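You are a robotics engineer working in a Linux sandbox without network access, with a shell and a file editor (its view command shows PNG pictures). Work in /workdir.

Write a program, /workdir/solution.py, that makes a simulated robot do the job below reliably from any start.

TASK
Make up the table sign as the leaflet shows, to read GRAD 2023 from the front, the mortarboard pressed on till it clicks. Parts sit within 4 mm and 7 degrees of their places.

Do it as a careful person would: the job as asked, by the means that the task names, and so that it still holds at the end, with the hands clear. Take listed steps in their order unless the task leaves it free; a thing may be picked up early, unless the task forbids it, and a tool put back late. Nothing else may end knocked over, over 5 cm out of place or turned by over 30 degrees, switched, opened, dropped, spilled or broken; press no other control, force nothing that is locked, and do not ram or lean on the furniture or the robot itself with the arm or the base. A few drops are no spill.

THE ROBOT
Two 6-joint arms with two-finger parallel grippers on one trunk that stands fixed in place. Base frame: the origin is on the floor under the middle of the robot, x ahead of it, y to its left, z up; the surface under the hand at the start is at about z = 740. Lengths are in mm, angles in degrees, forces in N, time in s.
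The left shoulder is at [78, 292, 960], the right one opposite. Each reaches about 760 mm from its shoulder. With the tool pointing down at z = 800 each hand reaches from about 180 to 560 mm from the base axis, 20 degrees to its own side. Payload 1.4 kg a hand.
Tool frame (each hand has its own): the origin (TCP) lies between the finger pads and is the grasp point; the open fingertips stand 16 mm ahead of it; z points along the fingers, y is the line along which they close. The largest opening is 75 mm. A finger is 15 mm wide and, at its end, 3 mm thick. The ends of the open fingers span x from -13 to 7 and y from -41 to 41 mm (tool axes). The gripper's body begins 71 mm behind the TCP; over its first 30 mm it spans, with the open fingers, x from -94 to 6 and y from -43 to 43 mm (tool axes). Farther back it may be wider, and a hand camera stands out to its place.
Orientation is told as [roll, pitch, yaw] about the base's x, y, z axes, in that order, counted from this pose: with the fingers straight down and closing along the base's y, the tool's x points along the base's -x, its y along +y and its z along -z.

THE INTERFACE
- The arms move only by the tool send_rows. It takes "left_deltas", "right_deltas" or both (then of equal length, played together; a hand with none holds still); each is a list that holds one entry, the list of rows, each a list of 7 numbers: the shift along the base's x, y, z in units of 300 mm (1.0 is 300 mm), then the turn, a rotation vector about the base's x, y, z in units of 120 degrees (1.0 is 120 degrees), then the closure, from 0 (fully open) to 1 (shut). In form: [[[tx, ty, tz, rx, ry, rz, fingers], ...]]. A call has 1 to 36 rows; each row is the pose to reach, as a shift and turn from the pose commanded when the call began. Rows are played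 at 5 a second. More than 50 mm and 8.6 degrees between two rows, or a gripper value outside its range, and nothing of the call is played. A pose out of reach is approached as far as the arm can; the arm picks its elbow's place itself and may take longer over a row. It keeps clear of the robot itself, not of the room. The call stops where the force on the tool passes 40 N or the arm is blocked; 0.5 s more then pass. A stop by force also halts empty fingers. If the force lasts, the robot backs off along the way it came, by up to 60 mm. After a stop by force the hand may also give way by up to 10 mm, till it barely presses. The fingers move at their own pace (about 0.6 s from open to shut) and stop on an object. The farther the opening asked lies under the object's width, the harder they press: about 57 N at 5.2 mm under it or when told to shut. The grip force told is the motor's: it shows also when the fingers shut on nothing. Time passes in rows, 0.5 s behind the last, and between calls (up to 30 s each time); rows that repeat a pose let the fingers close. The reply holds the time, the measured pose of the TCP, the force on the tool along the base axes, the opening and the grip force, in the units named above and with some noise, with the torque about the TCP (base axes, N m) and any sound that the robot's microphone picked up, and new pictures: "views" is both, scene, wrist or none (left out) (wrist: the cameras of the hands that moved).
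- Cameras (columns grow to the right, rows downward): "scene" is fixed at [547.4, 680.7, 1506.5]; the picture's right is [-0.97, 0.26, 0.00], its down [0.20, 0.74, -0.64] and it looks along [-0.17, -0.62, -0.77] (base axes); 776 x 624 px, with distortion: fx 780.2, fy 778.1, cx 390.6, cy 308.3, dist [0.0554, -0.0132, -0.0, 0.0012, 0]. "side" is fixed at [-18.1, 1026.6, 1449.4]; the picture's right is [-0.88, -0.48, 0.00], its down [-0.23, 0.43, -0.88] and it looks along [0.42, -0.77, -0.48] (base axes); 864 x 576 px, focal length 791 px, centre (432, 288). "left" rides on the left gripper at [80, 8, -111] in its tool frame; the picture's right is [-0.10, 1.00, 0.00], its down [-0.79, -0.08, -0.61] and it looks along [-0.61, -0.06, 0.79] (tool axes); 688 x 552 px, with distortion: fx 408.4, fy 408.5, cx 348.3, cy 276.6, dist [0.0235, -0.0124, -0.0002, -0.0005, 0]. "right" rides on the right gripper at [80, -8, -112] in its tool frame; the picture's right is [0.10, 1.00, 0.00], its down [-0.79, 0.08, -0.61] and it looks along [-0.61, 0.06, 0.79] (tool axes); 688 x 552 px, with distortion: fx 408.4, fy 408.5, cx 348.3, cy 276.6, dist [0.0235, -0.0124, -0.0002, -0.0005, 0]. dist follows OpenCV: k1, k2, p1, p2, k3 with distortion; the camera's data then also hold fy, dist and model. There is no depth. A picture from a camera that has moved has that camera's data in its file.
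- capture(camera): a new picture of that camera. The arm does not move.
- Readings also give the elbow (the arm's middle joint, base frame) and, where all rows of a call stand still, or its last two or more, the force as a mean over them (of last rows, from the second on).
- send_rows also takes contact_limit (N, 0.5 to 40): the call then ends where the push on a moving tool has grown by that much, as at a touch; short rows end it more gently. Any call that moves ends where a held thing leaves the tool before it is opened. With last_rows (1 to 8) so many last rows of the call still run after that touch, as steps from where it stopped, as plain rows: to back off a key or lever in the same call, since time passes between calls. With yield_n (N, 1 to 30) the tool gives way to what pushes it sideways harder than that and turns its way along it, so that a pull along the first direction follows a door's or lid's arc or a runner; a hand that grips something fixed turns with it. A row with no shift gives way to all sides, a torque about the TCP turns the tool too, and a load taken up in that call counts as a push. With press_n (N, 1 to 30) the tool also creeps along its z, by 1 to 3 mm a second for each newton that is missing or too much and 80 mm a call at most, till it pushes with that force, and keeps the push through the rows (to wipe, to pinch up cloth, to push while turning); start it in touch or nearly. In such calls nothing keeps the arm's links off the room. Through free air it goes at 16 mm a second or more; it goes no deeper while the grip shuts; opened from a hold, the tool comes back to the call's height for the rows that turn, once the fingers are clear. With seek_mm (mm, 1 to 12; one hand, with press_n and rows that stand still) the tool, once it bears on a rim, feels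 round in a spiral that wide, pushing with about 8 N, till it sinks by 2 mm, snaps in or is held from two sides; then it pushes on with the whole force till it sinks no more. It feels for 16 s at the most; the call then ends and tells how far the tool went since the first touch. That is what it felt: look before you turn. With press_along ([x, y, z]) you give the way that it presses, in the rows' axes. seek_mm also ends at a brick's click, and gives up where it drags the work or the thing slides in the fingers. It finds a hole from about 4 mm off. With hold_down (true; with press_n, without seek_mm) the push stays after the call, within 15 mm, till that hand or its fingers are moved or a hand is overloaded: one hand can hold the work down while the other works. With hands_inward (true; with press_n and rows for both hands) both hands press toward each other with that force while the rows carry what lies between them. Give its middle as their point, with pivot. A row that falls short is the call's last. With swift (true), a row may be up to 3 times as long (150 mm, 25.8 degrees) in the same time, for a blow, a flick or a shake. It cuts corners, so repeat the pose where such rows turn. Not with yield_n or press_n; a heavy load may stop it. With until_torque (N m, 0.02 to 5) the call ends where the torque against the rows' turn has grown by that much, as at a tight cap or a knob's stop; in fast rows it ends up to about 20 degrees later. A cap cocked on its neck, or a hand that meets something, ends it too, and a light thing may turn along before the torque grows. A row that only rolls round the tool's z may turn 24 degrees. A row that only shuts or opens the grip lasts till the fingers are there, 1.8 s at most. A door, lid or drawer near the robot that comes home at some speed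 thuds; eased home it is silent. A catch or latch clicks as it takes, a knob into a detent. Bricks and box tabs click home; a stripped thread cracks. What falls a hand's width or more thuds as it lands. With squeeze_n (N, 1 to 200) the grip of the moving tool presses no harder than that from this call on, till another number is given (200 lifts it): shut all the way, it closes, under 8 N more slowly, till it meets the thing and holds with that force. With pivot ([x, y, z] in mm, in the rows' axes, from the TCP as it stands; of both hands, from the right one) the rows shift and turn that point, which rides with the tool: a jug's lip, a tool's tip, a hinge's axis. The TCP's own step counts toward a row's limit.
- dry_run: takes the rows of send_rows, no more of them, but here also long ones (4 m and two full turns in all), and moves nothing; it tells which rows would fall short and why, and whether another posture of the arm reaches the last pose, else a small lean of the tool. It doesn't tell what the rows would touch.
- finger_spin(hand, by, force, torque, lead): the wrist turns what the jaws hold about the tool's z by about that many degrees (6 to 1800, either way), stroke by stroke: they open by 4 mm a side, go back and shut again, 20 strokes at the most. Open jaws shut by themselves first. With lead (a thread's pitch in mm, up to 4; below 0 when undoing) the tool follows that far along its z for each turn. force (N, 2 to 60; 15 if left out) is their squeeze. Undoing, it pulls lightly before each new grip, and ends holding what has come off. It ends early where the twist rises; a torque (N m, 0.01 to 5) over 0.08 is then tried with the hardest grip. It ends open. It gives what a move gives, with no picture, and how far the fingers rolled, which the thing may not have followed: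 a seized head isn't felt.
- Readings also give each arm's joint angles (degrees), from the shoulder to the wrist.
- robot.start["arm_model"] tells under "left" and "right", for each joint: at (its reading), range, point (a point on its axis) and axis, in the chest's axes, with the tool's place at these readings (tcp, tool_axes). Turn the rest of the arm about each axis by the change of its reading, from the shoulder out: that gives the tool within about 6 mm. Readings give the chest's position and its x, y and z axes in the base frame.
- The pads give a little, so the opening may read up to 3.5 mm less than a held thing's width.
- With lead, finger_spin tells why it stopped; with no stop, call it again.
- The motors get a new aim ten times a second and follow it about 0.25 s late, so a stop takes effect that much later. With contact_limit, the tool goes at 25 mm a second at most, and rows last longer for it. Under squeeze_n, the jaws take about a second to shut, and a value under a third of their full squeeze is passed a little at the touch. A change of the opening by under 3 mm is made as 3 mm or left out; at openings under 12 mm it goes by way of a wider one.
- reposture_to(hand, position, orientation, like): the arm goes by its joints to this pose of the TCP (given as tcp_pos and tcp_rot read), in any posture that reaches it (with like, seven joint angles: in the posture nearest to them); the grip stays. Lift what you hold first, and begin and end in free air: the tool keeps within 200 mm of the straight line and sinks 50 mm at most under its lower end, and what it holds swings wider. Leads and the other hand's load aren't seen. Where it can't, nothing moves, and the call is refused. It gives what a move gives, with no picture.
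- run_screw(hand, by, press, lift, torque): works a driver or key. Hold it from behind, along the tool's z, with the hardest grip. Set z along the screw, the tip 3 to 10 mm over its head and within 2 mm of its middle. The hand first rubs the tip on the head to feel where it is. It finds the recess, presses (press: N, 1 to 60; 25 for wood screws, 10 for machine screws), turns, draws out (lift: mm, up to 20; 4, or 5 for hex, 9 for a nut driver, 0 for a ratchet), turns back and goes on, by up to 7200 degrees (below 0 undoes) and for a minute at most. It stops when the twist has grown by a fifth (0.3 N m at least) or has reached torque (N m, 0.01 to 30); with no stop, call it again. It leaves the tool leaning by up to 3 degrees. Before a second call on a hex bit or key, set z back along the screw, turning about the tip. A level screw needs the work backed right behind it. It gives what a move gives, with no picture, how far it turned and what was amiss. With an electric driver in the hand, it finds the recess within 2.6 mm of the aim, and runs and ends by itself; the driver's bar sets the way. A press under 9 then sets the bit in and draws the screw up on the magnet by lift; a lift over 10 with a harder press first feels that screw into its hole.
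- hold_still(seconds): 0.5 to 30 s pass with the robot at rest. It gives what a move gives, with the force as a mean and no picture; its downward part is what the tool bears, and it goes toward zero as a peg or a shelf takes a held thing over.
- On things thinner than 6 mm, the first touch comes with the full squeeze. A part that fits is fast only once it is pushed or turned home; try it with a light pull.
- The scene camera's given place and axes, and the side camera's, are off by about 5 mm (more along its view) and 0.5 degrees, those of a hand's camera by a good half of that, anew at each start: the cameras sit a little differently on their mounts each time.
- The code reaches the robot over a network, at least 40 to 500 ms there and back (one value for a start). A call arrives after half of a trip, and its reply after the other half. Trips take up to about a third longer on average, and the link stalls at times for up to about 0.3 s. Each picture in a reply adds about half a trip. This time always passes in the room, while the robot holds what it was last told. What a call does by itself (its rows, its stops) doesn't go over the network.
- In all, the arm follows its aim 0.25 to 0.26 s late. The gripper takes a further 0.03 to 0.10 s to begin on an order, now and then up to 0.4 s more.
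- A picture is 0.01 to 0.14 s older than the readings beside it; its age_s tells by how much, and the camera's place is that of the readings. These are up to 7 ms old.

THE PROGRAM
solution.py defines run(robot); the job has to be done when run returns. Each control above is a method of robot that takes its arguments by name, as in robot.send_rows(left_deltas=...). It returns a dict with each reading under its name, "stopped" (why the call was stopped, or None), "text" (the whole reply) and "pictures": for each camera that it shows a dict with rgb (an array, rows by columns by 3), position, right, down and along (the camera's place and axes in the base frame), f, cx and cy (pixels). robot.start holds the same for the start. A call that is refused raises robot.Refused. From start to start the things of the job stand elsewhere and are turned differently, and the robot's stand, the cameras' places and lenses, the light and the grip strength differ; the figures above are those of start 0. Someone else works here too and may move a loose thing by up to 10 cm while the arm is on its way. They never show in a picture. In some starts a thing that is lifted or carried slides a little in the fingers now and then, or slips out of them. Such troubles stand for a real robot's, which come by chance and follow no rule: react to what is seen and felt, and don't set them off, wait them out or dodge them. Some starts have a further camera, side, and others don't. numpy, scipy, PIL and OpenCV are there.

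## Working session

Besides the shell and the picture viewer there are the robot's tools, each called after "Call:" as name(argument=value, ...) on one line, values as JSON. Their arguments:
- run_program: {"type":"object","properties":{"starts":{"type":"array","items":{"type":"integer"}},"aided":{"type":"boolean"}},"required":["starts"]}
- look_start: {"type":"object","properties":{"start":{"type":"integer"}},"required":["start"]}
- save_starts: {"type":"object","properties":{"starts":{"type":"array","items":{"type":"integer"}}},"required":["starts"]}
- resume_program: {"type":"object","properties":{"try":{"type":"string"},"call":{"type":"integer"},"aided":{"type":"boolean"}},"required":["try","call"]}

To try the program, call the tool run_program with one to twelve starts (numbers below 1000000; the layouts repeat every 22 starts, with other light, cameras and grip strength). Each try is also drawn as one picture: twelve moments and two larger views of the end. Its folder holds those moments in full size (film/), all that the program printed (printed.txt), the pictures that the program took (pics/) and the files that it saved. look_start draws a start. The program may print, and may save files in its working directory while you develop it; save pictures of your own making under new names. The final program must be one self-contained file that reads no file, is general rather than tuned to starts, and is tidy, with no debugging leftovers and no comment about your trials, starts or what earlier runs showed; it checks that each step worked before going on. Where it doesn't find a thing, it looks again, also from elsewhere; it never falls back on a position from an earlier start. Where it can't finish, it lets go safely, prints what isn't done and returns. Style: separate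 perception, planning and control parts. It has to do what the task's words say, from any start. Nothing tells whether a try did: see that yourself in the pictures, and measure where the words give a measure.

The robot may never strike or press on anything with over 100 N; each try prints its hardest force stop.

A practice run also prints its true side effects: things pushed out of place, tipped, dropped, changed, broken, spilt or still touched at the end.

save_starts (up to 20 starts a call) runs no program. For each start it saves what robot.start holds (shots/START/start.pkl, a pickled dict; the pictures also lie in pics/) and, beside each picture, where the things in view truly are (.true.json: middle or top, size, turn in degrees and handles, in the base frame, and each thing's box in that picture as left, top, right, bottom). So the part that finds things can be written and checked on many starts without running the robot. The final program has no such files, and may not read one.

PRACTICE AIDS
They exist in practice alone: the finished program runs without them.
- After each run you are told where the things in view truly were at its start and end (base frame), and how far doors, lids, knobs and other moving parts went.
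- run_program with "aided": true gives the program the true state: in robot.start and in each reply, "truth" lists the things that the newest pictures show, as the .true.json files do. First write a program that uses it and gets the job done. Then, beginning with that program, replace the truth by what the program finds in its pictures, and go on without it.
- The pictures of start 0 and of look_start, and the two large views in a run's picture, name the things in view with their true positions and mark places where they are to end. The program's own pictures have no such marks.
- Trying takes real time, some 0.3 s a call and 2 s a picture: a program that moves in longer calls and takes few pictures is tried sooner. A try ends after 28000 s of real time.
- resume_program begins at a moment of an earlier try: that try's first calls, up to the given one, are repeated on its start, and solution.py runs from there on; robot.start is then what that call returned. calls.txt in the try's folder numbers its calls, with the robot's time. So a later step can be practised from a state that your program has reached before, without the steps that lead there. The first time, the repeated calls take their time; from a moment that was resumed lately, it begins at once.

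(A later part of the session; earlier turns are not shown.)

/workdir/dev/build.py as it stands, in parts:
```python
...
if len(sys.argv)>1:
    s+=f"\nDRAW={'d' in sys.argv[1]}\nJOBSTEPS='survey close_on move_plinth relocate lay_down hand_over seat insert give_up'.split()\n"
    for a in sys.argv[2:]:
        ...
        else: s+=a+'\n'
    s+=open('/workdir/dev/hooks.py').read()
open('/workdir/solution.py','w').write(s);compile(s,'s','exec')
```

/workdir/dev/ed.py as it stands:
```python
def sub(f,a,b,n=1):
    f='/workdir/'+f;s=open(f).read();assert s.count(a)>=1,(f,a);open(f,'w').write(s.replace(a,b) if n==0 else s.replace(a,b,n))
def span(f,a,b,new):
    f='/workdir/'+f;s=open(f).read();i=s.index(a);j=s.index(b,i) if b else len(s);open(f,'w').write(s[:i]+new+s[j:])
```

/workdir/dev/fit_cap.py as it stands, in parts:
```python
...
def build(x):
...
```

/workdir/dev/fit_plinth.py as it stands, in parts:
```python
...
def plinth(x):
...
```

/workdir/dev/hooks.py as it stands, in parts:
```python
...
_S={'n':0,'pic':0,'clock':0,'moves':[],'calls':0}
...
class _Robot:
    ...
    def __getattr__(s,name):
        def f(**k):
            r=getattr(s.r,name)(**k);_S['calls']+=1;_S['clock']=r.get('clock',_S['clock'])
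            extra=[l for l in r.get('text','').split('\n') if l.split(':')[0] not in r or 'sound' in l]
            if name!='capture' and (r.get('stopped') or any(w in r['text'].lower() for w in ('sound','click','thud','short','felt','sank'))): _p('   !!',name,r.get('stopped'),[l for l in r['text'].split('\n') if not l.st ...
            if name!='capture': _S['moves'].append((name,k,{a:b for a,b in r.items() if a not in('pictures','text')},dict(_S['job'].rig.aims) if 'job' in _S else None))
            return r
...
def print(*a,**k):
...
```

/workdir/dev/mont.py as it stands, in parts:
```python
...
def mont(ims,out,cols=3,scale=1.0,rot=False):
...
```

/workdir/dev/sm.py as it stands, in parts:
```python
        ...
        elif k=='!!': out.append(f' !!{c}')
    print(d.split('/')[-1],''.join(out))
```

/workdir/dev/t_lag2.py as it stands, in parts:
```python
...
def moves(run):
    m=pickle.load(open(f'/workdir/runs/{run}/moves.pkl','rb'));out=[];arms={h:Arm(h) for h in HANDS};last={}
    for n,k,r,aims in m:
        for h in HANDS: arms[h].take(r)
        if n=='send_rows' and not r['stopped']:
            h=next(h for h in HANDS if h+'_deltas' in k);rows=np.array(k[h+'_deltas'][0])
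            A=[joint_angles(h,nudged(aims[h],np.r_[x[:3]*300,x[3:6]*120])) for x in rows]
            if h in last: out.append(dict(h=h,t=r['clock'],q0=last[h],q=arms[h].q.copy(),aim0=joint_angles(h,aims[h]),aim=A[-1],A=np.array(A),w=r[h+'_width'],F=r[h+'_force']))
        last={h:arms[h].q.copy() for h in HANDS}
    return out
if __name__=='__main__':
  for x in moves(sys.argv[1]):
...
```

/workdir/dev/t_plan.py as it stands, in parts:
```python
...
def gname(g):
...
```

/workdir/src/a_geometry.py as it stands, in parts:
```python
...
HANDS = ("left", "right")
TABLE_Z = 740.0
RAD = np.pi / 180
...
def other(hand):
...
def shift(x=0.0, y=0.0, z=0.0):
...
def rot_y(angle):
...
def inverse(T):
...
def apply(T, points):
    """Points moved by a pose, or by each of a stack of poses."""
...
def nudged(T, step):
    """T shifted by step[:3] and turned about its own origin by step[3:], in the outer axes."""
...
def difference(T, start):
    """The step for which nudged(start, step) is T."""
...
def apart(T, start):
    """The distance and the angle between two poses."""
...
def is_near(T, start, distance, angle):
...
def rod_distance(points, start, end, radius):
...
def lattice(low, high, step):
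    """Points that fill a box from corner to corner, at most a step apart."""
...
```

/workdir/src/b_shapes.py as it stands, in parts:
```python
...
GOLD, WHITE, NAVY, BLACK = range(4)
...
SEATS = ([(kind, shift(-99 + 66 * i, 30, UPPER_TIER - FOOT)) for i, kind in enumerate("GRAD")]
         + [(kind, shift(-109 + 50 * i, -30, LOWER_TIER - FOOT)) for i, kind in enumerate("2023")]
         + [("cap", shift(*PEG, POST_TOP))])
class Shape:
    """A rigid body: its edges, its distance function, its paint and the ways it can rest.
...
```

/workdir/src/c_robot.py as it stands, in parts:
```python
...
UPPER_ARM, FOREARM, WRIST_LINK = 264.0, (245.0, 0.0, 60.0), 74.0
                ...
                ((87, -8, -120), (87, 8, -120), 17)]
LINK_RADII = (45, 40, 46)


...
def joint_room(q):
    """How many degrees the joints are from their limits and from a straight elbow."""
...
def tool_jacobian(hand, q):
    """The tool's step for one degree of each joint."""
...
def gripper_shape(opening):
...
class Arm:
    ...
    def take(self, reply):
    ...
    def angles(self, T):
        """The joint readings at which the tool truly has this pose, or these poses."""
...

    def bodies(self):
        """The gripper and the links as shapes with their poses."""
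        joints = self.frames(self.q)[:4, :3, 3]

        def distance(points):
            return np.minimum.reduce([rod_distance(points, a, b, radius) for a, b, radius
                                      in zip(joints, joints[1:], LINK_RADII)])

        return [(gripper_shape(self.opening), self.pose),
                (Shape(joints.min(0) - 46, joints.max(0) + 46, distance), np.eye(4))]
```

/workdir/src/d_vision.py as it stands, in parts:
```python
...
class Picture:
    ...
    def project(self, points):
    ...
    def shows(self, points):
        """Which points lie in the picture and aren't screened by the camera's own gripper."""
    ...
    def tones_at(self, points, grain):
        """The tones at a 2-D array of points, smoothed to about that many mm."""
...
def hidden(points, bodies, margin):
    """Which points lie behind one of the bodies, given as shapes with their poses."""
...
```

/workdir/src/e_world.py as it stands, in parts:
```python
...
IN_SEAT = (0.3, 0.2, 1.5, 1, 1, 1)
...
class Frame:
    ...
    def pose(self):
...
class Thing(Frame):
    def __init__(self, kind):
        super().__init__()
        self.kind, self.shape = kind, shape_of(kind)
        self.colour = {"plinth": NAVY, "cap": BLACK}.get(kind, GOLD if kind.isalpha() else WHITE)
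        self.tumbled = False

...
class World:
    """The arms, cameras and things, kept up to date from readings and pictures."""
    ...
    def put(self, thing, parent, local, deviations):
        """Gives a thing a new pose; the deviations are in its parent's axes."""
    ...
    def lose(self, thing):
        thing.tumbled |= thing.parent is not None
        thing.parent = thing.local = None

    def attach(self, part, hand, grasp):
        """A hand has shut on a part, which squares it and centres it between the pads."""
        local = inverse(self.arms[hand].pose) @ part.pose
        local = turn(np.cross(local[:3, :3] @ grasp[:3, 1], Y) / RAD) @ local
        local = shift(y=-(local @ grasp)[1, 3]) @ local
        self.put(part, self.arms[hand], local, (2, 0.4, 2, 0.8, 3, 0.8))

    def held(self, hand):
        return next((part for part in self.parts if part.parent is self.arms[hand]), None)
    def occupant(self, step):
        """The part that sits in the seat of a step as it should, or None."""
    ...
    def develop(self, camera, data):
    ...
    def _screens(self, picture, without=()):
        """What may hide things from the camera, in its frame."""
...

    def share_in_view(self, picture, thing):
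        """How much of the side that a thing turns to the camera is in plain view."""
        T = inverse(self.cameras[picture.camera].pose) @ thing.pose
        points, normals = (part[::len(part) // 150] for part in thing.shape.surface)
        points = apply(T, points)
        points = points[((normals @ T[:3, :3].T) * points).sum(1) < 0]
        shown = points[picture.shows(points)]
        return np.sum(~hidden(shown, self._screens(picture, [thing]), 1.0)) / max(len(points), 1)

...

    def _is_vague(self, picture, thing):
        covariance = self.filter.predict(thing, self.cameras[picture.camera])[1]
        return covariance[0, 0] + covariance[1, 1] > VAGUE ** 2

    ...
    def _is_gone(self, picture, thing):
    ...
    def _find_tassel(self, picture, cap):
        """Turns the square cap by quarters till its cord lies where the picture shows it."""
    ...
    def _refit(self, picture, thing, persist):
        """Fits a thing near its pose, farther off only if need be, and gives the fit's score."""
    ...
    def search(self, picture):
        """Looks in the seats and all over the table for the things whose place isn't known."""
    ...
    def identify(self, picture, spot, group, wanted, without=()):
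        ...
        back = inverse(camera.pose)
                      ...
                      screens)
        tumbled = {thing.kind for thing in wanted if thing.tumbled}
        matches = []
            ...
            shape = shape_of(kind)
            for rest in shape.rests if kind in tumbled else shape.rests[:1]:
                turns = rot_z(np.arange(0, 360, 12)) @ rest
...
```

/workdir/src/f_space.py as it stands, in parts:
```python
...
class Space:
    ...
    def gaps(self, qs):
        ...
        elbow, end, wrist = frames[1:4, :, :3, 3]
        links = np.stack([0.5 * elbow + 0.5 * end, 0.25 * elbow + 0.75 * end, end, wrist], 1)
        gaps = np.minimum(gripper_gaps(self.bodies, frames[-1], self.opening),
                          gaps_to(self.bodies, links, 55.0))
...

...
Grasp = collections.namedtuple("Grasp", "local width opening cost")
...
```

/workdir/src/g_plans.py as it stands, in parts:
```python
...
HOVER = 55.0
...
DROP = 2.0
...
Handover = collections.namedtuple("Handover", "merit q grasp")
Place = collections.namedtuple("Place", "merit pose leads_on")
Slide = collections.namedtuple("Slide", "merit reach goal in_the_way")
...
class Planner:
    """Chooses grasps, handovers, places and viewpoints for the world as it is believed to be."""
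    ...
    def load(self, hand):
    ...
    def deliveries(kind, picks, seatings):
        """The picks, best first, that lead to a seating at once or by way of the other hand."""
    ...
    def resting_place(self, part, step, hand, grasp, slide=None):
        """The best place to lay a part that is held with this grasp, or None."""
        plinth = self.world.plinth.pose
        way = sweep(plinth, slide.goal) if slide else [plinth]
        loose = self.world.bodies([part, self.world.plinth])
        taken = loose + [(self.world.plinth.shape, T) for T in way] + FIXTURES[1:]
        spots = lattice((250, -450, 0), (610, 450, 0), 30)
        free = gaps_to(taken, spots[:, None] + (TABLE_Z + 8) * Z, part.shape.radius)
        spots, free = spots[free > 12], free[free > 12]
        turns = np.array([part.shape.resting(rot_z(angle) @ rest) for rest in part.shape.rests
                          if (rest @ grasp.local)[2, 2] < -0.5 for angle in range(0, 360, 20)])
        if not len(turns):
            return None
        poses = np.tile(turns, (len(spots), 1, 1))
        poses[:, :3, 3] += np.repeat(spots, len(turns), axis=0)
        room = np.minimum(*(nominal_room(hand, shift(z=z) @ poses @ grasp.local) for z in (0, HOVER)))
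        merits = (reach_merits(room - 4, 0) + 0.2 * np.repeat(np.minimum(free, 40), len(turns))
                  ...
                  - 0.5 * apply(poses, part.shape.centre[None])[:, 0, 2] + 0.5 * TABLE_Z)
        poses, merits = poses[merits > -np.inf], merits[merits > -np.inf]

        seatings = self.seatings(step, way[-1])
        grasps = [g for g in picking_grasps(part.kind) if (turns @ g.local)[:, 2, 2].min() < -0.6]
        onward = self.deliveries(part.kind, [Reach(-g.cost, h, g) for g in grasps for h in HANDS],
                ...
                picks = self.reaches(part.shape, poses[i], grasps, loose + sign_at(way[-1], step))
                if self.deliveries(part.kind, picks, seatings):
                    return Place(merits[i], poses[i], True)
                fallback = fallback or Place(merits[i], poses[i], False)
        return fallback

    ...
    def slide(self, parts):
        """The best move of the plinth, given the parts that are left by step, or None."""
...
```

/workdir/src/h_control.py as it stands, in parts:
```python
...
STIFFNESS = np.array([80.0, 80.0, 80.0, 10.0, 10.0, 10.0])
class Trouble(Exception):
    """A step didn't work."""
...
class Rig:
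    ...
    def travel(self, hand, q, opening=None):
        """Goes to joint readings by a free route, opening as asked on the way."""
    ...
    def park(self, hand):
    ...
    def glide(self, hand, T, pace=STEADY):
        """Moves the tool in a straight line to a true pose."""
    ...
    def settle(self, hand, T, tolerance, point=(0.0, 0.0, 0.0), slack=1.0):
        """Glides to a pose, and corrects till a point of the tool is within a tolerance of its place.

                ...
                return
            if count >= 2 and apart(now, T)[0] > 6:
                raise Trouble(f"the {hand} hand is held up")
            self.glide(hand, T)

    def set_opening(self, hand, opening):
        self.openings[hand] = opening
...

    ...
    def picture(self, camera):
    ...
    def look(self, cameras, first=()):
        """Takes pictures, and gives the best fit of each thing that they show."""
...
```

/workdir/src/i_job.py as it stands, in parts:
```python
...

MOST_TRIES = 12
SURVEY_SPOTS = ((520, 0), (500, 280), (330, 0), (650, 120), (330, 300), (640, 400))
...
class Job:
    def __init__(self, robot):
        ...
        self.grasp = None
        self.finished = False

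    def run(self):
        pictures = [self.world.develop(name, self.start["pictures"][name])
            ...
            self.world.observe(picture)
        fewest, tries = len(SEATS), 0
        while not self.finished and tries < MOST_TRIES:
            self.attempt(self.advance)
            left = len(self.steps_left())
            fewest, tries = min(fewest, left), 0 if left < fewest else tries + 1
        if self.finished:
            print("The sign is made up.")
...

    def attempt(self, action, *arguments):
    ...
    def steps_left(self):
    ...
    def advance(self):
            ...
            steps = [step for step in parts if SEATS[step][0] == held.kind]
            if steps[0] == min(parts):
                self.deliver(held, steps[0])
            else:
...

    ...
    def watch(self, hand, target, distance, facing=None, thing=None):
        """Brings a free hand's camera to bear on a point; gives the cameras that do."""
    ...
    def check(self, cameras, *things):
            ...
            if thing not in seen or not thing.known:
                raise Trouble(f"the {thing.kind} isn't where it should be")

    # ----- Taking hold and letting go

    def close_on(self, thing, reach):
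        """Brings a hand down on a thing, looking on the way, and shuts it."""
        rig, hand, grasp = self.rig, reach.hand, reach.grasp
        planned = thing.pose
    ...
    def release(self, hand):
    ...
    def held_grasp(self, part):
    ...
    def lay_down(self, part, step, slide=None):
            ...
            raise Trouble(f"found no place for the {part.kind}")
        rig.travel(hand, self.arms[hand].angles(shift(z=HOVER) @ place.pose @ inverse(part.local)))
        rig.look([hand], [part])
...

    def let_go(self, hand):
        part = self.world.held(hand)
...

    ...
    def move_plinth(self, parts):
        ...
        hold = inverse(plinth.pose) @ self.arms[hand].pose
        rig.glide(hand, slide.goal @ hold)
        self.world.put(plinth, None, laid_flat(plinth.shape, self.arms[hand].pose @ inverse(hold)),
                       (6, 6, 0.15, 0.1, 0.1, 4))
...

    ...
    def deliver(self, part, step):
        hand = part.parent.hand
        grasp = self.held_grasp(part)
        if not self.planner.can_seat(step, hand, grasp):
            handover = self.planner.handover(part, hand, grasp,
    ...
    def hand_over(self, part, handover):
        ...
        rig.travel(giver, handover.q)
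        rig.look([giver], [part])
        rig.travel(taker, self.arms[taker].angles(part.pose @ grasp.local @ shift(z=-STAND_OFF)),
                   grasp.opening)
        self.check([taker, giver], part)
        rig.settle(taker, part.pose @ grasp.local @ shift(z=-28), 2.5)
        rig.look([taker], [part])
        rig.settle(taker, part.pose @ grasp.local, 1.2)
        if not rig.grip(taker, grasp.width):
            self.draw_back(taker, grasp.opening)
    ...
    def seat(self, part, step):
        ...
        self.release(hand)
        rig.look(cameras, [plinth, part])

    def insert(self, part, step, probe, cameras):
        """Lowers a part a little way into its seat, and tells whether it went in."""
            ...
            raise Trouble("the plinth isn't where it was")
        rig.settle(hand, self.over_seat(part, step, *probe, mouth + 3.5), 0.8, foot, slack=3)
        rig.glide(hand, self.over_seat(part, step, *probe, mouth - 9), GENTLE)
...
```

```bash
cd /workdir; cat > /tmp/t.py <<'E'
exec(open('/workdir/dev/t_lag2.py').read().replace("F=r[h+'_force']","F=r.get(h+'_mean force',r[h+'_force']),M=r[h+'_wrist_torque']").split("if __name__")[0])
rows=[]
for run in ('013_start4','015_start0','015_start2','015_start9'):
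  for x in moves(run):
    J=tool_jacobian(x['h'],x['q']);tau=np.array(x['F'])@J[:3]/RAD/1000+np.array(x['M'])@J[3:]
    x['tl']=-tau/STIFFNESS/RAD;x['lag']=x['aim']-x['q'];x['d']=x['q']-x['q0'];x['run']=run;rows.append(x)
    if run=='013_start4' and 686<=x['t']<=700: print(round(x['t']),'dq',x['d'],'lag',x['lag'],'torque lag',x['tl'])
L=np.array([x['lag'] for x in rows]);T=np.array([x['tl'] for x in rows]);D=np.array([x['d'] for x in rows])
ok=abs(L).max(1)<2
for j in range(6):
    m=ok&(abs(D[:,j])>0.15)
    print(j,'corr',np.corrcoef(L[ok,j],T[ok,j])[0,1].round(2),'resid',np.std(L[ok,j]-T[ok,j]).round(2),[ (L[m&(s*D[:,j]>0),j].mean().round(2),L[m&(s*D[:,j]>0),j].std().round(2),T[m&(s*D[:,j]>0),j].mean().round(2),T[m&(s*D[:,j]>0),j].std().round(2)) for s in (1,-1)])
print(np.corrcoef((L-T)[ok].T))
pickle.dump(rows,open('/tmp/rows.pkl','wb'))
E
python3 /tmp/t.py | sed -E 's/  +/ /g; s/np.float64//g'
```

```text
688 dq [ 0.06 1.45 3.49 -5.21 -0.06 0.01] lag [ 0.13 0.42 0.69 -0.7 -0.33 0.28] torque lag [ 0.11 0.5 0.54 2.22 -0.3 -0.29]
690 dq [-0.01 0.58 -0.79 -0.18 -0.09 0.01] lag [ 0.14 0.3 0.21 -0.55 -0.37 0.27] torque lag [ 0.05 -0.42 -0.92 -5.56 -0.43 0.7 ]
692 dq [-0.02 -0.17 0.38 0.5 0.02 0.03] lag [ 0.16 -0.99 0.5 -0.08 -0.42 0.25] torque lag [ 0.11 0.11 0.79 5.91 -0.5 -0.23]
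693 dq [ 0. -0.34 0.77 -0.67 -0.21 -0.03] lag [ 0.15 -0.89 -0.04 0.01 -0.25 0.28] torque lag [ 0.04 0.02 0.69 5.23 -0.13 -0.33]
695 dq [ 0.09 0.07 -0.14 0.49 0.34 0.06] lag [ 0.06 0.63 -0.78 0.09 0.07 0.22] torque lag [ 0.03 -0.46 -0.85 -4.82 -0.16 0.48]
696 dq [-0.21 0.3 -1.33 -0.13 -0.2 -0.04] lag [ 0.03 0.44 0.16 -0.35 -0.25 -0.19] torque lag [-0.14 -0.4 -0.96 -5.8 0.41 0.29]
698 dq [-0.05 -0.02 -0.02 0.39 0.01 0.02] lag [-0.13 -1.01 1.23 -0.79 -0.26 -0.21] torque lag [-0.16 0.24 0.82 5.42 0.54 -0.8 ]
700 dq [-0.02 0.03 1.65 -2.04 0. 0.01] lag [-0.17 1.39 1.17 -1.33 -0.26 -0.22] torque lag [-0.19 2.28 1.71 4.38 0.24 -0.46]
0 corr 0.28 resid 0.22 [((0.16), (0.13), (0.07), (0.21)), ((-0.14), (0.19), (-0.07), (0.1))]
1 corr 0.52 resid 0.62 [((0.63), (0.32), (0.17), (0.37)), ((-0.6), (0.44), (-0.13), (0.31))]
2 corr 0.64 resid 0.41 [((0.28), (0.34), (0.29), (0.34)), ((-0.36), (0.4), (-0.37), (0.38))]
3 corr 0.05 resid 2.58 [((0.18), (0.33), (0.12), (2.39)), ((-0.37), (0.4), (-0.31), (2.67))]
4 corr 0.22 resid 0.76 [((0.24), (0.19), (0.36), (0.93)), ((-0.32), (0.24), (-0.07), (0.73))]
5 corr 0.21 resid 0.41 [((0.21), (0.21), (0.03), (0.36)), ((-0.19), (0.23), (-0.14), (0.4))]
[[ 1. 0.29 0.08 0.2 -0.32 0.21]
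 [ 0.29 1. 0.27 0.79 -0.09 0.1 ]
 [ 0.08 0.27 1. 0.43 0.09 0.06]
 [ 0.2 0.79 0.43 1. -0.03 0.1 ]
 [-0.32 -0.09 0.09 -0.03 1. -0.14]
 [ 0.21 0.1 0.06 0.1 -0.14 1. ]]
```

```bash
cd /workdir; cat > /tmp/e.py <<'E'
exec(open('/workdir/dev/ed.py').read())
sub('src/c_robot.py','''LINK_RADII = (45, 40, 46)
''','''# The arm: the link frame, two ends in that frame and a radius for each rod.
ARM_RODS = [(0, (0, 0, 0), (0, 0, UPPER_ARM), 42), (1, (0, 0, 0), (60, 0, 60), 52),
            (1, (60, 0, 60), FOREARM, 36), (2, (0, 0, 0), (0, 0, -WRIST_LINK), 44),
            (2, (0, 0, -WRIST_LINK), (72, 0, -WRIST_LINK), 42)]
''')
span('src/c_robot.py','    def bodies(self):',None,'''    def bodies(self):
        """The gripper and the links as shapes with their poses."""
        frames = self.frames(self.q)
        rods = [(apply(frames[link], np.array(ends)), radius) for link, *ends, radius in ARM_RODS]
        ends = np.vstack([ends for ends, _ in rods])

        def distance(points):
            return np.minimum.reduce([rod_distance(points, *ends, radius) for ends, radius in rods])

        return [(gripper_shape(self.opening), self.pose),
                (Shape(ends.min(0) - 52, ends.max(0) + 52, distance), np.eye(4))]
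''')
E
python3 /tmp/e.py; cat >> dev/lib.py <<'E'
def restore(run,call):
    """World and job state from a snapshot"""
    st,cov,rig,grasp,cams,npic=pickle.load(open(f'/workdir/runs/{run}/s{call:04d}.pkl','rb'))
    s=pickle.load(open('/workdir/shots/0/start.pkl','rb'));s['pictures']={c:s['pictures'][c] for c in cams}
    w=World(s);o=list(w.arms.values())+w.things+[w.leaflet]+list(w.cameras.values())
    for x,d in zip(o,st): x.__dict__.update({k:(o[v] if k=='parent' and v is not None else v) for k,v in d.items()})
    w.filter.covariance=cov;w.grasp=grasp and Grasp(*grasp);return w
def picture_at(run,call,w):
    f=_g.glob(f'/workdir/runs/{run}/pics/{call:03d}_*.png')[0];cam=f.split('_')[-1][:-4]
    d=json.load(open(f[:-3]+'json'));d=d.get('camera',d) if isinstance(d.get('camera'),dict) else d;d['rgb']=cv2.imread(f)[...,::-1]
    return w.develop(cam,d)
def catch_up(run,w,call):
    """arm readings as they were at a call"""
    t=[float(l.split()[1]) for l in open(f'/workdir/runs/{run}/calls.txt') if l.split()[0]==str(call)][0]
    m=[r for n,k,r,a in pickle.load(open(f'/workdir/runs/{run}/moves.pkl','rb')) if r['clock']<=t+0.05]
    w.take(m[-1])
E
ls runs/015_start1/s0*.pkl | head -20 | tr '\n' ' '; ls runs/015_start1/pics | head -70 | tail -12 | tr '\n' ' '; cat runs/015_start1/pics/$(ls runs/015_start1/pics | grep scene.json | sed -n 3p)
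```

```text
runs/015_start1/s0000.pkl runs/015_start1/s0021.pkl runs/015_start1/s0026.pkl runs/015_start1/s0035.pkl runs/015_start1/s0050.pkl runs/015_start1/s0054.pkl runs/015_start1/s0070.pkl runs/015_start1/s0076.pkl runs/015_start1/s0085.pkl runs/015_start1/s0091.pkl runs/015_start1/s0101.pkl runs/015_start1/s0116.pkl runs/015_start1/s0120.pkl runs/015_start1/s0133.pkl runs/015_start1/s0144.pkl runs/015_start1/s0162.pkl runs/015_start1/s0168.pkl runs/015_start1/s0178.pkl runs/015_start1/s0191.pkl runs/015_start1/s0196.pkl 073_left.json 073_left.png 086_right.json 086_right.png 087_left.json 087_left.png 091_scene.json 091_scene.png 092_side.json 092_side.png 093_left.json 093_left.png {"position": [500.9, 607.8, 1442.1], "right": [-0.9971, 0.0761, 0.0], "down": [0.054, 0.7083, -0.7038], "along": [-0.0535, -0.7018, -0.7104], "f": 736.2, "cx": 390.6, "cy": 308.3, "fy": 734.2, "dist": [0.0554, -0.0132, -0.0, 0.0012, 0], "model": "radial", "age_s": 0.107}
```

```bash
cd /workdir; python3 - <<'E'
exec(open('/workdir/dev/ed.py').read())
sub('dev/lib.py',"""    f=_g.glob(f'/workdir/runs/{run}/pics/{call:03d}_*.png')[0];cam""","""    caps=[int(l.split()[0]) for l in open(f'/workdir/runs/{run}/calls.txt') if 'capture' in l]
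    fs=sorted((f for f in _g.glob(f'/workdir/runs/{run}/pics/*.png') if '/000_' not in f),key=lambda f:int(f.split('/')[-1].split('_')[0]));assert len(fs)==len(caps),(len(fs),len(caps))
    f=fs[caps.index(call)];cam""")
E
cat > /tmp/t.py <<'E'
exec(open('/workdir/dev/lib.py').read())
ims=[]
for run,sn,call in (('015_start1',76,78),('015_start1',85,89),('015_start9',0,10),('015_start1',101,106)):
    if sn==0: sn=max(int(f[-8:-4]) for f in _g.glob(f'runs/{run}/s0*.pkl') if int(f[-8:-4])<=call)
    w=restore(run,sn);catch_up(run,w,call);pic=picture_at(run,call,w)
    back=inverse(w.cameras[pic.camera].pose)
    uv=lattice((0,0),(pic.width-1,pic.height-1),2);P=np.c_[(uv-pic.centre)/pic.focal,np.ones(len(uv))]*2500
    m=hidden(P,[(s,back@T) for h,a in w.arms.items() if h!=pic.camera for s,T in a.bodies()],0)
    im=(255*(pic.rgb[...,::-1]/255.)**0.6).astype(np.uint8).copy();M=np.zeros(im.shape[:2],np.uint8)
    px=pic.project(P[m]).astype(int);px=px[(px>=0).all(1)&(px<(pic.width,pic.height)).all(1)];M[px[:,1],px[:,0]]=1;M=cv2.morphologyEx(M,cv2.MORPH_CLOSE,np.ones((5,5),np.uint8))
    cv2.drawContours(im,cv2.findContours(M,cv2.RETR_LIST,cv2.CHAIN_APPROX_NONE)[0],-1,(0,0,255),1);ims.append(im)
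mont(ims,'dev/m.png',2,1)
E
python3 /tmp/t.py
```

```text
(no output)
```

View /workdir/dev/m.png

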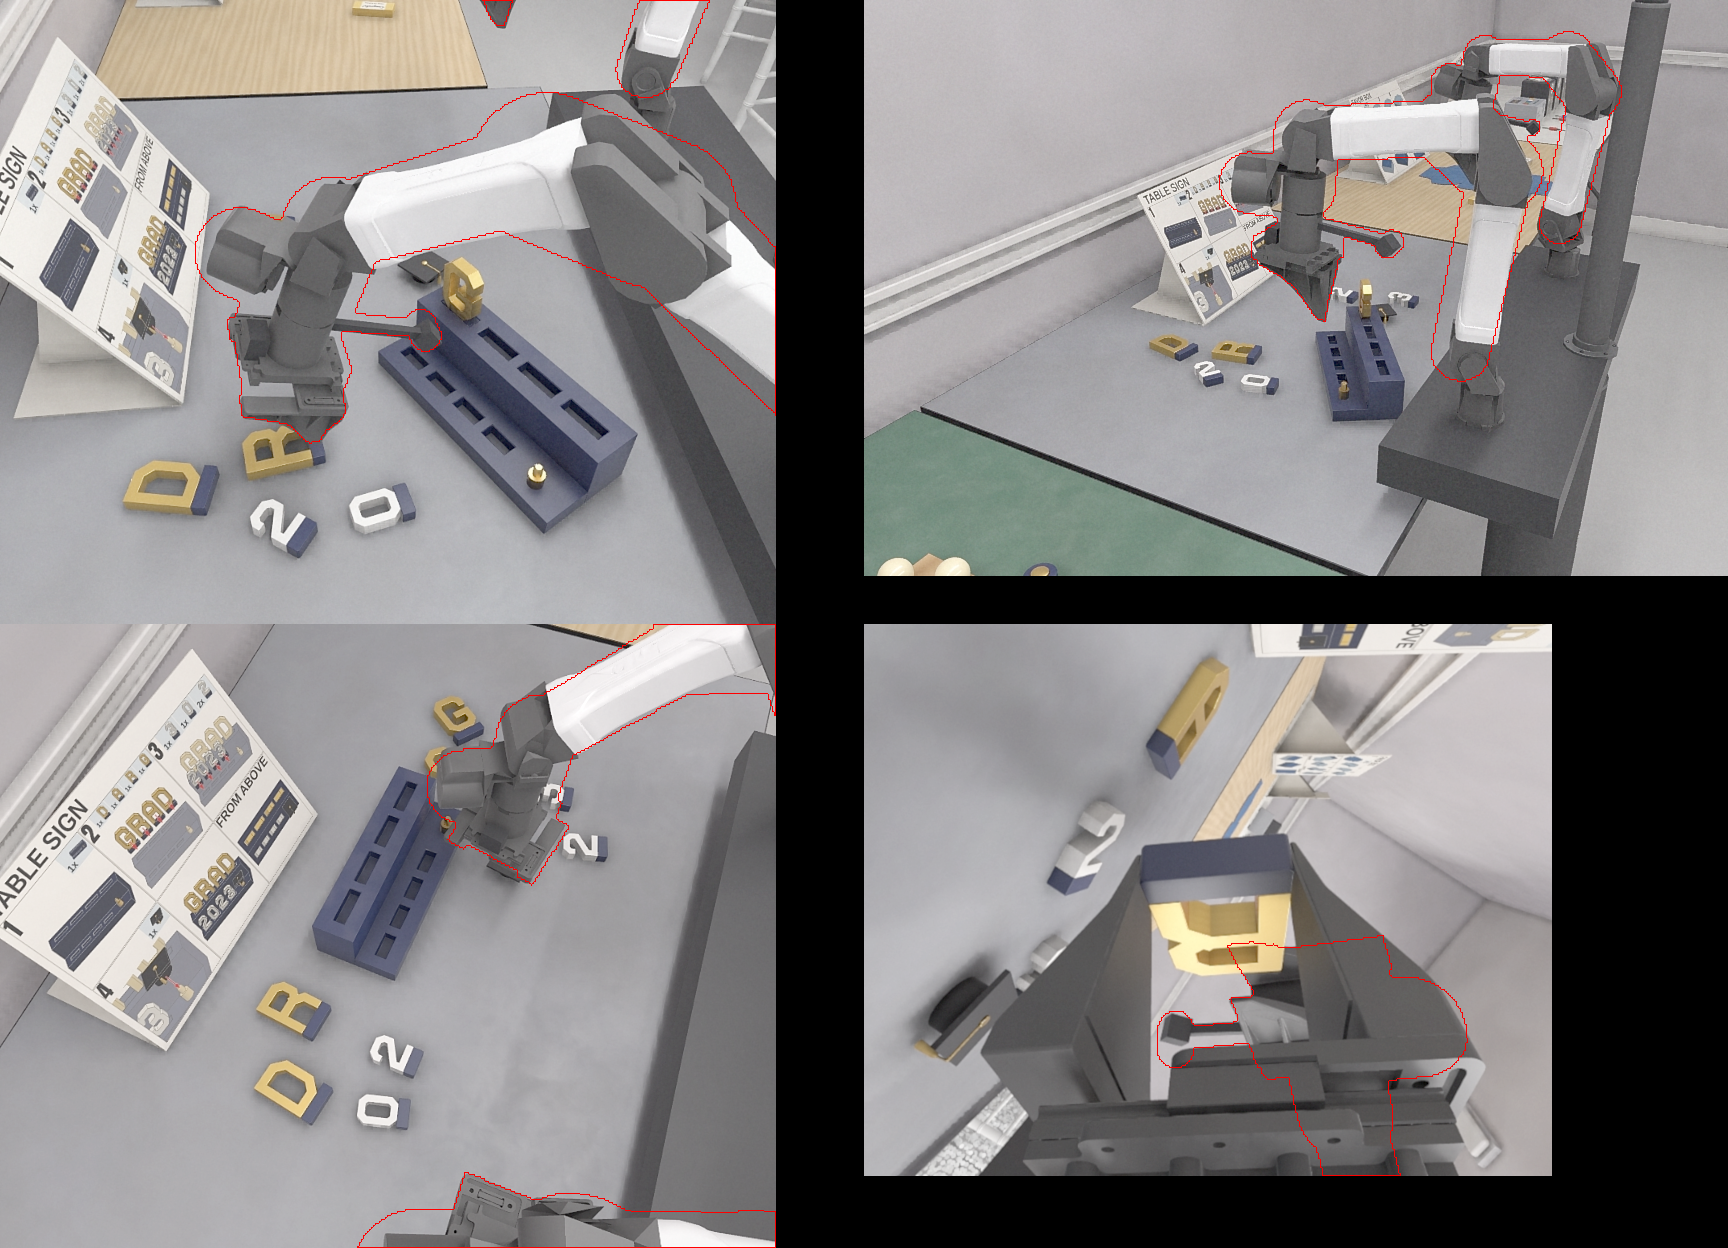

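```bash
cd /workdir; cat > /tmp/e.py <<'E'
exec(open('/workdir/dev/ed.py').read())
sub('src/c_robot.py','''(1, (0, 0, 0), (60, 0, 60), 52),
            (1, (60, 0, 60), FOREARM, 36)''','''(1, (0, 0, -5), (20, 0, 50), 52),
            (1, (20, 0, 60), FOREARM, 36)''')
sub('src/f_space.py','''        links = np.stack([0.5 * elbow + 0.5 * end, 0.25 * elbow + 0.75 * end, end, wrist], 1)
''','''        motor = wrist + 58 * frames[2, :, :3, 0]
        links = np.stack([0.5 * elbow + 0.5 * end, 0.25 * elbow + 0.75 * end, end, wrist, motor], 1)
''')
# world
sub('src/e_world.py','''        thing.tumbled |= thing.parent is not None
''','')
sub('src/e_world.py','''        self.put(part, self.arms[hand], local, (2, 0.4, 2, 0.8, 3, 0.8))
''','''        self.put(part, self.arms[hand], local, (2, 0.4, 2, 0.8, 3, 0.8))
        part.handled = True
''')
sub('src/e_world.py','.tumbled','.handled',0)
sub('src/e_world.py','tumbled = {','handled = {');sub('src/e_world.py','in tumbled','in handled',0)
span('src/e_world.py','    def share_in_view','    def _is_vague','''    def _in_view(self, picture, thing):
        """Points of a thing that are in plain view, and their share of the side that it shows."""
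        T = inverse(self.cameras[picture.camera].pose) @ thing.pose
        points, normals = (part[::len(part) // 150] for part in thing.shape.surface)
        points = apply(T, points)
        points = points[((normals @ T[:3, :3].T) * points).sum(1) < 0]
        shown = points[picture.shows(points)]
        shown = shown[~hidden(shown, self._screens(picture, [thing]), 1.0)]
        return shown, len(shown) / max(len(points), 1)

    def share_in_view(self, picture, thing):
        return self._in_view(picture, thing)[1]

    def observe(self, picture, first=()):
        """Brings the world up to date with a picture, and tells how well each thing in it fits."""
        scores = {}
        seated = [self.occupant(step) for step in range(len(SEATS))]
        others = [thing for thing in self.things if thing.known and thing not in [*seated, *first]]
        # Things in full view go first: a piece of a thing is easily taken for another piece.
        others.sort(key=lambda thing: self.share_in_view(picture, thing) < 0.8)
        for thing in [*first, *others]:
            share = self.share_in_view(picture, thing) if thing.known else 0
            least = 0.12 if thing in first or thing is self.plinth else 0.5
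            if share < least or (share < 0.8 and thing in others and self._is_vague(picture, thing)):
                continue
            score = self._refit(picture, thing, persist=thing in first)
            if score:
                scores[thing] = score
                if thing.kind == "cap":
                    self._find_tassel(picture, thing)
            elif (share > 0.6 and thing not in seated and thing.parent in (None, *scores)
                  and self._is_gone(picture, thing)):
                self.lose(thing)
        for part in seated if scores.get(self.plinth, 0) > 0.7 else ():
            if part is not None and self._lacks_paint(picture, part):
                self.lose(part)
        self.search(picture)
        return scores

    def _lacks_paint(self, picture, part):
        """Whether a seated part's place is in view and doesn't have its colour."""
        points, share = self._in_view(picture, part)
        if share < 0.6:
            return False
        bright, yellow = picture.tones_at(points[None], 1.0)[0].T
        painted = {GOLD: yellow > 0.3, WHITE: bright > -0.45, BLACK: bright < -0.2}[part.colour]
        return painted.mean() < 0.25

''')
# plans
sub('src/g_plans.py','"merit pose leads_on"','"merit pose tool leads_on"')
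sub('src/g_plans.py','''        """The best place to lay a part that is held with this grasp, or None."""
''','''        """The best place to lay a part that is held with this grasp, or None.

        If it can't be laid flat, it is set down at a tilt and left to settle.
        """
        for tilt in (0, 20, -20, 40, -40, 60, -60):
            as_if = grasp._replace(local=grasp.local @ shift(z=9) @ rot_y(tilt) @ shift(z=-9))
            place = self._flat_place(part, step, hand, as_if, slide)
            if place is not None:
                lowest = apply(place.tool @ inverse(grasp.local), part.shape.hull)[:, 2].min()
                return place._replace(merit=place.merit - abs(tilt),
                                      tool=shift(z=max(TABLE_Z - lowest, 0) + DROP) @ place.tool)
        return None

    def _flat_place(self, part, step, hand, grasp, slide):
''')
sub('src/g_plans.py','''                if self.deliveries(part.kind, picks, seatings):
                    return Place(merits[i], poses[i], True)
                fallback = fallback or Place(merits[i], poses[i], False)
''','''                place = Place(merits[i], poses[i], poses[i] @ grasp.local,
                              bool(self.deliveries(part.kind, picks, seatings)))
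                if place.leads_on:
                    return place
                fallback = fallback or place
''')
sub('src/g_plans.py','''        poses, merits = poses[merits > -np.inf], merits[merits > -np.inf]
''','''        poses, merits = poses[merits > -np.inf], merits[merits > -np.inf]
        if not len(poses):
            return None
''')
# control
sub('src/h_control.py','''            if count >= 2 and apart(now, T)[0] > 6:
''','''            if count >= 2 and apart(now, T)[0] > 14 - 1.5 * count:
''')
sub('src/h_control.py','''    def set_opening(''','''    def drag(self, hand, T):
        """Glides to a pose against a load, aiming beyond it by as much as the tool falls short."""
        arm, aim = self.arms[hand], T
        for _ in range(3):
            self.glide(hand, aim)
            aim = nudged(aim, difference(T, arm.pose))
            if is_near(arm.pose, T, 10, 4) or not joint_room(arm.angles(aim)) > 0:
                return

    def set_opening(''')
# job
sub('src/i_job.py','''        self.finished = False

''','''        self.setbacks = 0
        self.finished = False

''')
sub('src/i_job.py','''        fewest, tries = len(SEATS), 0
        while not self.finished and tries < MOST_TRIES:
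            self.attempt(self.advance)
            left = len(self.steps_left())
            fewest, tries = min(fewest, left), 0 if left < fewest else tries + 1
''','''        fewest = len(SEATS)
        while not self.finished and self.setbacks < MOST_SETBACKS:
            self.attempt(self.advance)
            left = len(self.steps_left())
            fewest, self.setbacks = min(fewest, left), 0 if left < fewest else self.setbacks + 1
''')
sub('src/i_job.py','MOST_TRIES = 12','MOST_SETBACKS = 14')
sub('src/i_job.py','''            if steps[0] == min(parts):
                self.deliver''','''            if steps[0] == min(parts) and self.setbacks % 4 != 3:
                self.deliver''')
sub('src/i_job.py','''                raise Trouble(f"the {thing.kind} isn't where it should be")
''','''                raise Trouble(f"the {thing.kind} isn't where it should be")
            self.check_hold(thing)

    def check_hold(self, thing):
        if isinstance(thing.parent, Arm) and not is_near(inverse(thing.local), self.grasp.local, 7, 8):
            raise Trouble(f"the {thing.kind} has slid in the fingers")
''')
span('src/i_job.py','''        rig.travel(hand, self.arms[hand].angles(shift(z=HOVER) @ place.pose''','''    def let_go''','''        rig.travel(hand, self.arms[hand].angles(shift(z=HOVER) @ place.tool))
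        rig.settle(hand, place.tool, 2.0)
        self.world.put(part, None, place.pose, (4, 4, 0.15, 0.1, 0.1, 4))
        self.release(hand)
        if part not in rig.look([hand], [part]):
            self.world.lose(part)

''')
sub('src/i_job.py','''        rig.glide(hand, slide.goal @ hold)
''','''        rig.drag(hand, slide.goal @ hold)
''')
sub('src/i_job.py','''        grasp = self.held_grasp(part)
        if not self.planner.can_seat''','''        grasp = self.grasp = self.held_grasp(part)
        if not self.planner.can_seat''')
sub('src/i_job.py','''        rig.look([giver], [part])
        rig.travel(taker''','''        rig.look([giver], [part])
        self.check_hold(part)
        rig.travel(taker''')
sub('src/i_job.py','''        rig.look([taker], [part])
        rig.settle(taker, part.pose @ grasp.local, 1.2)''','''        rig.look([taker], [part])
        self.check_hold(part)
        rig.settle(taker, part.pose @ grasp.local, 1.5)''')
sub('src/i_job.py','''        rig.look(cameras, [plinth, part])

    def insert''','''        if part not in rig.look(cameras, [plinth, part]):
            self.inspect(part)

    def inspect(self, part):
        """Looks at a seated part from elsewhere, and gives it up for lost if it isn't seen."""
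        for hand in HANDS:
            self.rig.park(other(hand))
            if not part.known or part in self.rig.look(
                    self.watch(hand, part.middle, 190, part.pose[:3, 1], part), [self.plinth, part]):
                return
        self.world.lose(part)

    def insert''')
sub('src/i_job.py','mouth + 3.5), 0.8, foot, slack=3)','mouth + 3.5), 0.9, foot, slack=3)')
sub('dev/hooks.py',"""            r=getattr(s.r,name)(**k);""","""            if _S['calls']>globals().get('CALL_CAP',1000) or _time.process_time()>globals().get('CPU_CAP',420): raise RuntimeError('dev cap')
            r=getattr(s.r,name)(**k);""")
sub('dev/sm.py',"    print(d.split('/')[-1],''.join(out))","    print(d.split('/')[-1],''.join(out)[:1500])")
sub('dev/build.py',"insert give_up","insert inspect give_up")
sub('dev/lib.py',"for k,v in d.items()})\n    w.filter","for k,v in d.items()})\n    for t in w.things: t.handled=getattr(t,'tumbled',t.handled)\n    w.filter")
E
python3 /tmp/e.py; cat > /tmp/t.py <<'E'
exec(open('/workdir/dev/t_plan.py').read().split("if __name__")[0])
w=restore('015_start9',290);pl=Planner(w);p=w.held('left');g=w.grasp._replace(local=inverse(p.local));print(gname(g))
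t=time.time();print(pl.resting_place(p,5,'left',g),time.time()-t)
# paint test on seated parts
for run,sn,calls in (('015_start2',741-6,None),('015_start0',0,None),('015_start1',0,None)):
    snaps=sorted(int(f[-8:-4]) for f in _g.glob(f'runs/{run}/s*.pkl'))
    caps=[int(l.split()[0]) for l in open(f'/workdir/runs/{run}/calls.txt') if 'capture' in l]
    res=[]
    for c in [c for c in caps if 100<c<760][::9]:
        w=restore(run,max(s for s in snaps if s<c));catch_up(run,w,c);pic=picture_at(run,c,w)
        for i in range(9):
            p=w.occupant(i) if w.plinth.known else None
            if p is not None:
                P,sh=w._in_view(pic,p)
                if sh>0.6:
                    b,y=pic.tones_at(P[None],1.0)[0].T;res.append((round({GOLD:y>0.3,WHITE:b>-0.45,BLACK:b<-0.2}[p.colour].mean(),2),p.kind,c,pic.camera))
    print(run,len(res),sorted(res)[:8])
E
python3 /tmp/t.py | sed 's/np.float64//g'
```

```text
x[0, -12, 5]z[-0.0, 0.5, 0.8]c-1o58
Place(merit=(47.934896838267974), pose=array([[ -0.77,   0.  ,   0.64, 499.11],
       [ -0.64,  -0.  ,  -0.77,  54.9 ],
       [  0.  ,  -1.  ,   0.  , 748.  ],
       [  0.  ,   0.  ,   0.  ,   1.  ]]), tool=array([[ -0.51,   0.76,   0.4 , 498.37],
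       [  0.61,   0.65,  -0.45,  55.35],
       [ -0.6 ,   0.01,  -0.8 , 788.25],
       [  0.  ,   0.  ,   0.  ,   1.  ]]), leads_on=True) 0.23887062072753906
015_start2 65 [((0.34), '2', 675, 'scene'), ((0.4), '0', 690, 'scene'), ((0.4), '0', 720, 'scene'), ((0.45), '2', 720, 'scene'), ((0.48), '2', 690, 'scene'), ((0.48), '2', 690, 'scene'), ((0.48), '3', 578, 'left'), ((0.52), '2', 720, 'scene')]
015_start0 20 [((0.43), '3', 422, 'right'), ((0.5), '2', 406, 'right'), ((0.56), '0', 380, 'right'), ((0.56), '2', 422, 'right'), ((0.58), '0', 406, 'right'), ((0.65), '2', 380, 'right'), ((0.78), 'A', 422, 'right'), ((0.78), 'G', 297, 'right')]
015_start1 32 [((0.79), 'D', 742, 'left'), ((0.89), 'D', 698, 'side'), ((0.89), 'G', 631, 'side'), ((0.89), 'R', 727, 'right'), ((0.9), 'A', 727, 'right'), ((0.9), 'G', 560, 'left'), ((0.9), 'G', 616, 'side'), ((0.93), 'G', 727, 'right')]
```

```bash
cd /workdir; cat > /tmp/t.py <<'E'
exec(open('/workdir/dev/t_plan.py').read().split("if __name__")[0])
for run in ('015_start2','015_start0','015_start9'):
    snaps=sorted(int(f[-8:-4]) for f in _g.glob(f'runs/{run}/s*.pkl'))
    caps=[int(l.split()[0]) for l in open(f'/workdir/runs/{run}/calls.txt') if 'capture' in l]
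    res=[];ab=[]
    for c in [c for c in caps if 100<c<760][::6]:
        w=restore(run,max(s for s in snaps if s<c));catch_up(run,w,c);pic=picture_at(run,c,w)
        for i in range(4,8):
            p=w.occupant(i);here=p is not None
            if not here:
                p=next((p for p in w.parts if p.kind==SEATS[i][0] and p.known and p.parent is None),None)
                if p is None or c>200: continue
                w.put(p,w.plinth,SEATS[i][1],IN_SEAT)
            P,sh=w._in_view(pic,p)
            if sh>0.6:
                b,y=pic.tones_at(P[None],1.0)[0].T;(res if here else ab).append((round((b+y>-0.9).mean(),2),p.kind,c,pic.camera[0]))
    print(run,len(res),sorted(res)[:6],'absent',len(ab),[a[0] for a in sorted(ab)])
E
python3 /tmp/t.py | sed 's/np.float64//g'
```

```text
015_start2 32 [((0.62), '3', 600, 's'), ((0.68), '2', 675, 's'), ((0.71), '2', 600, 's'), ((0.72), '0', 695, 's'), ((0.73), '2', 695, 's'), ((0.74), '2', 685, 's')] absent 6 [(0.0), (0.0), (0.09), (0.42), (0.53), (0.57)]
015_start0 8 [((0.82), '2', 406, 'r'), ((0.82), '3', 459, 'r'), ((0.84), '0', 345, 'l'), ((0.85), '2', 386, 'r'), ((0.87), '0', 406, 'r'), ((0.88), '0', 386, 'r')] absent 3 [(0.0), (0.0), (0.02)]
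015_start9 0 [] absent 4 [(0.0), (0.57), (0.6), (0.66)]
```

```bash
cd /workdir; python3 - <<'E'
exec(open('/workdir/dev/ed.py').read())
sub('src/e_world.py','''        painted = {GOLD: yellow > 0.3, WHITE: bright > -0.45, BLACK: bright < -0.2}[part.colour]
        return painted.mean() < 0.25''','''        painted = {GOLD: yellow > 0.3, WHITE: bright + yellow > -0.9, BLACK: bright < -0.2}
        return painted[part.colour].mean() < 0.25''')
E
python3 dev/build.py d
```

```text
(no output)
```

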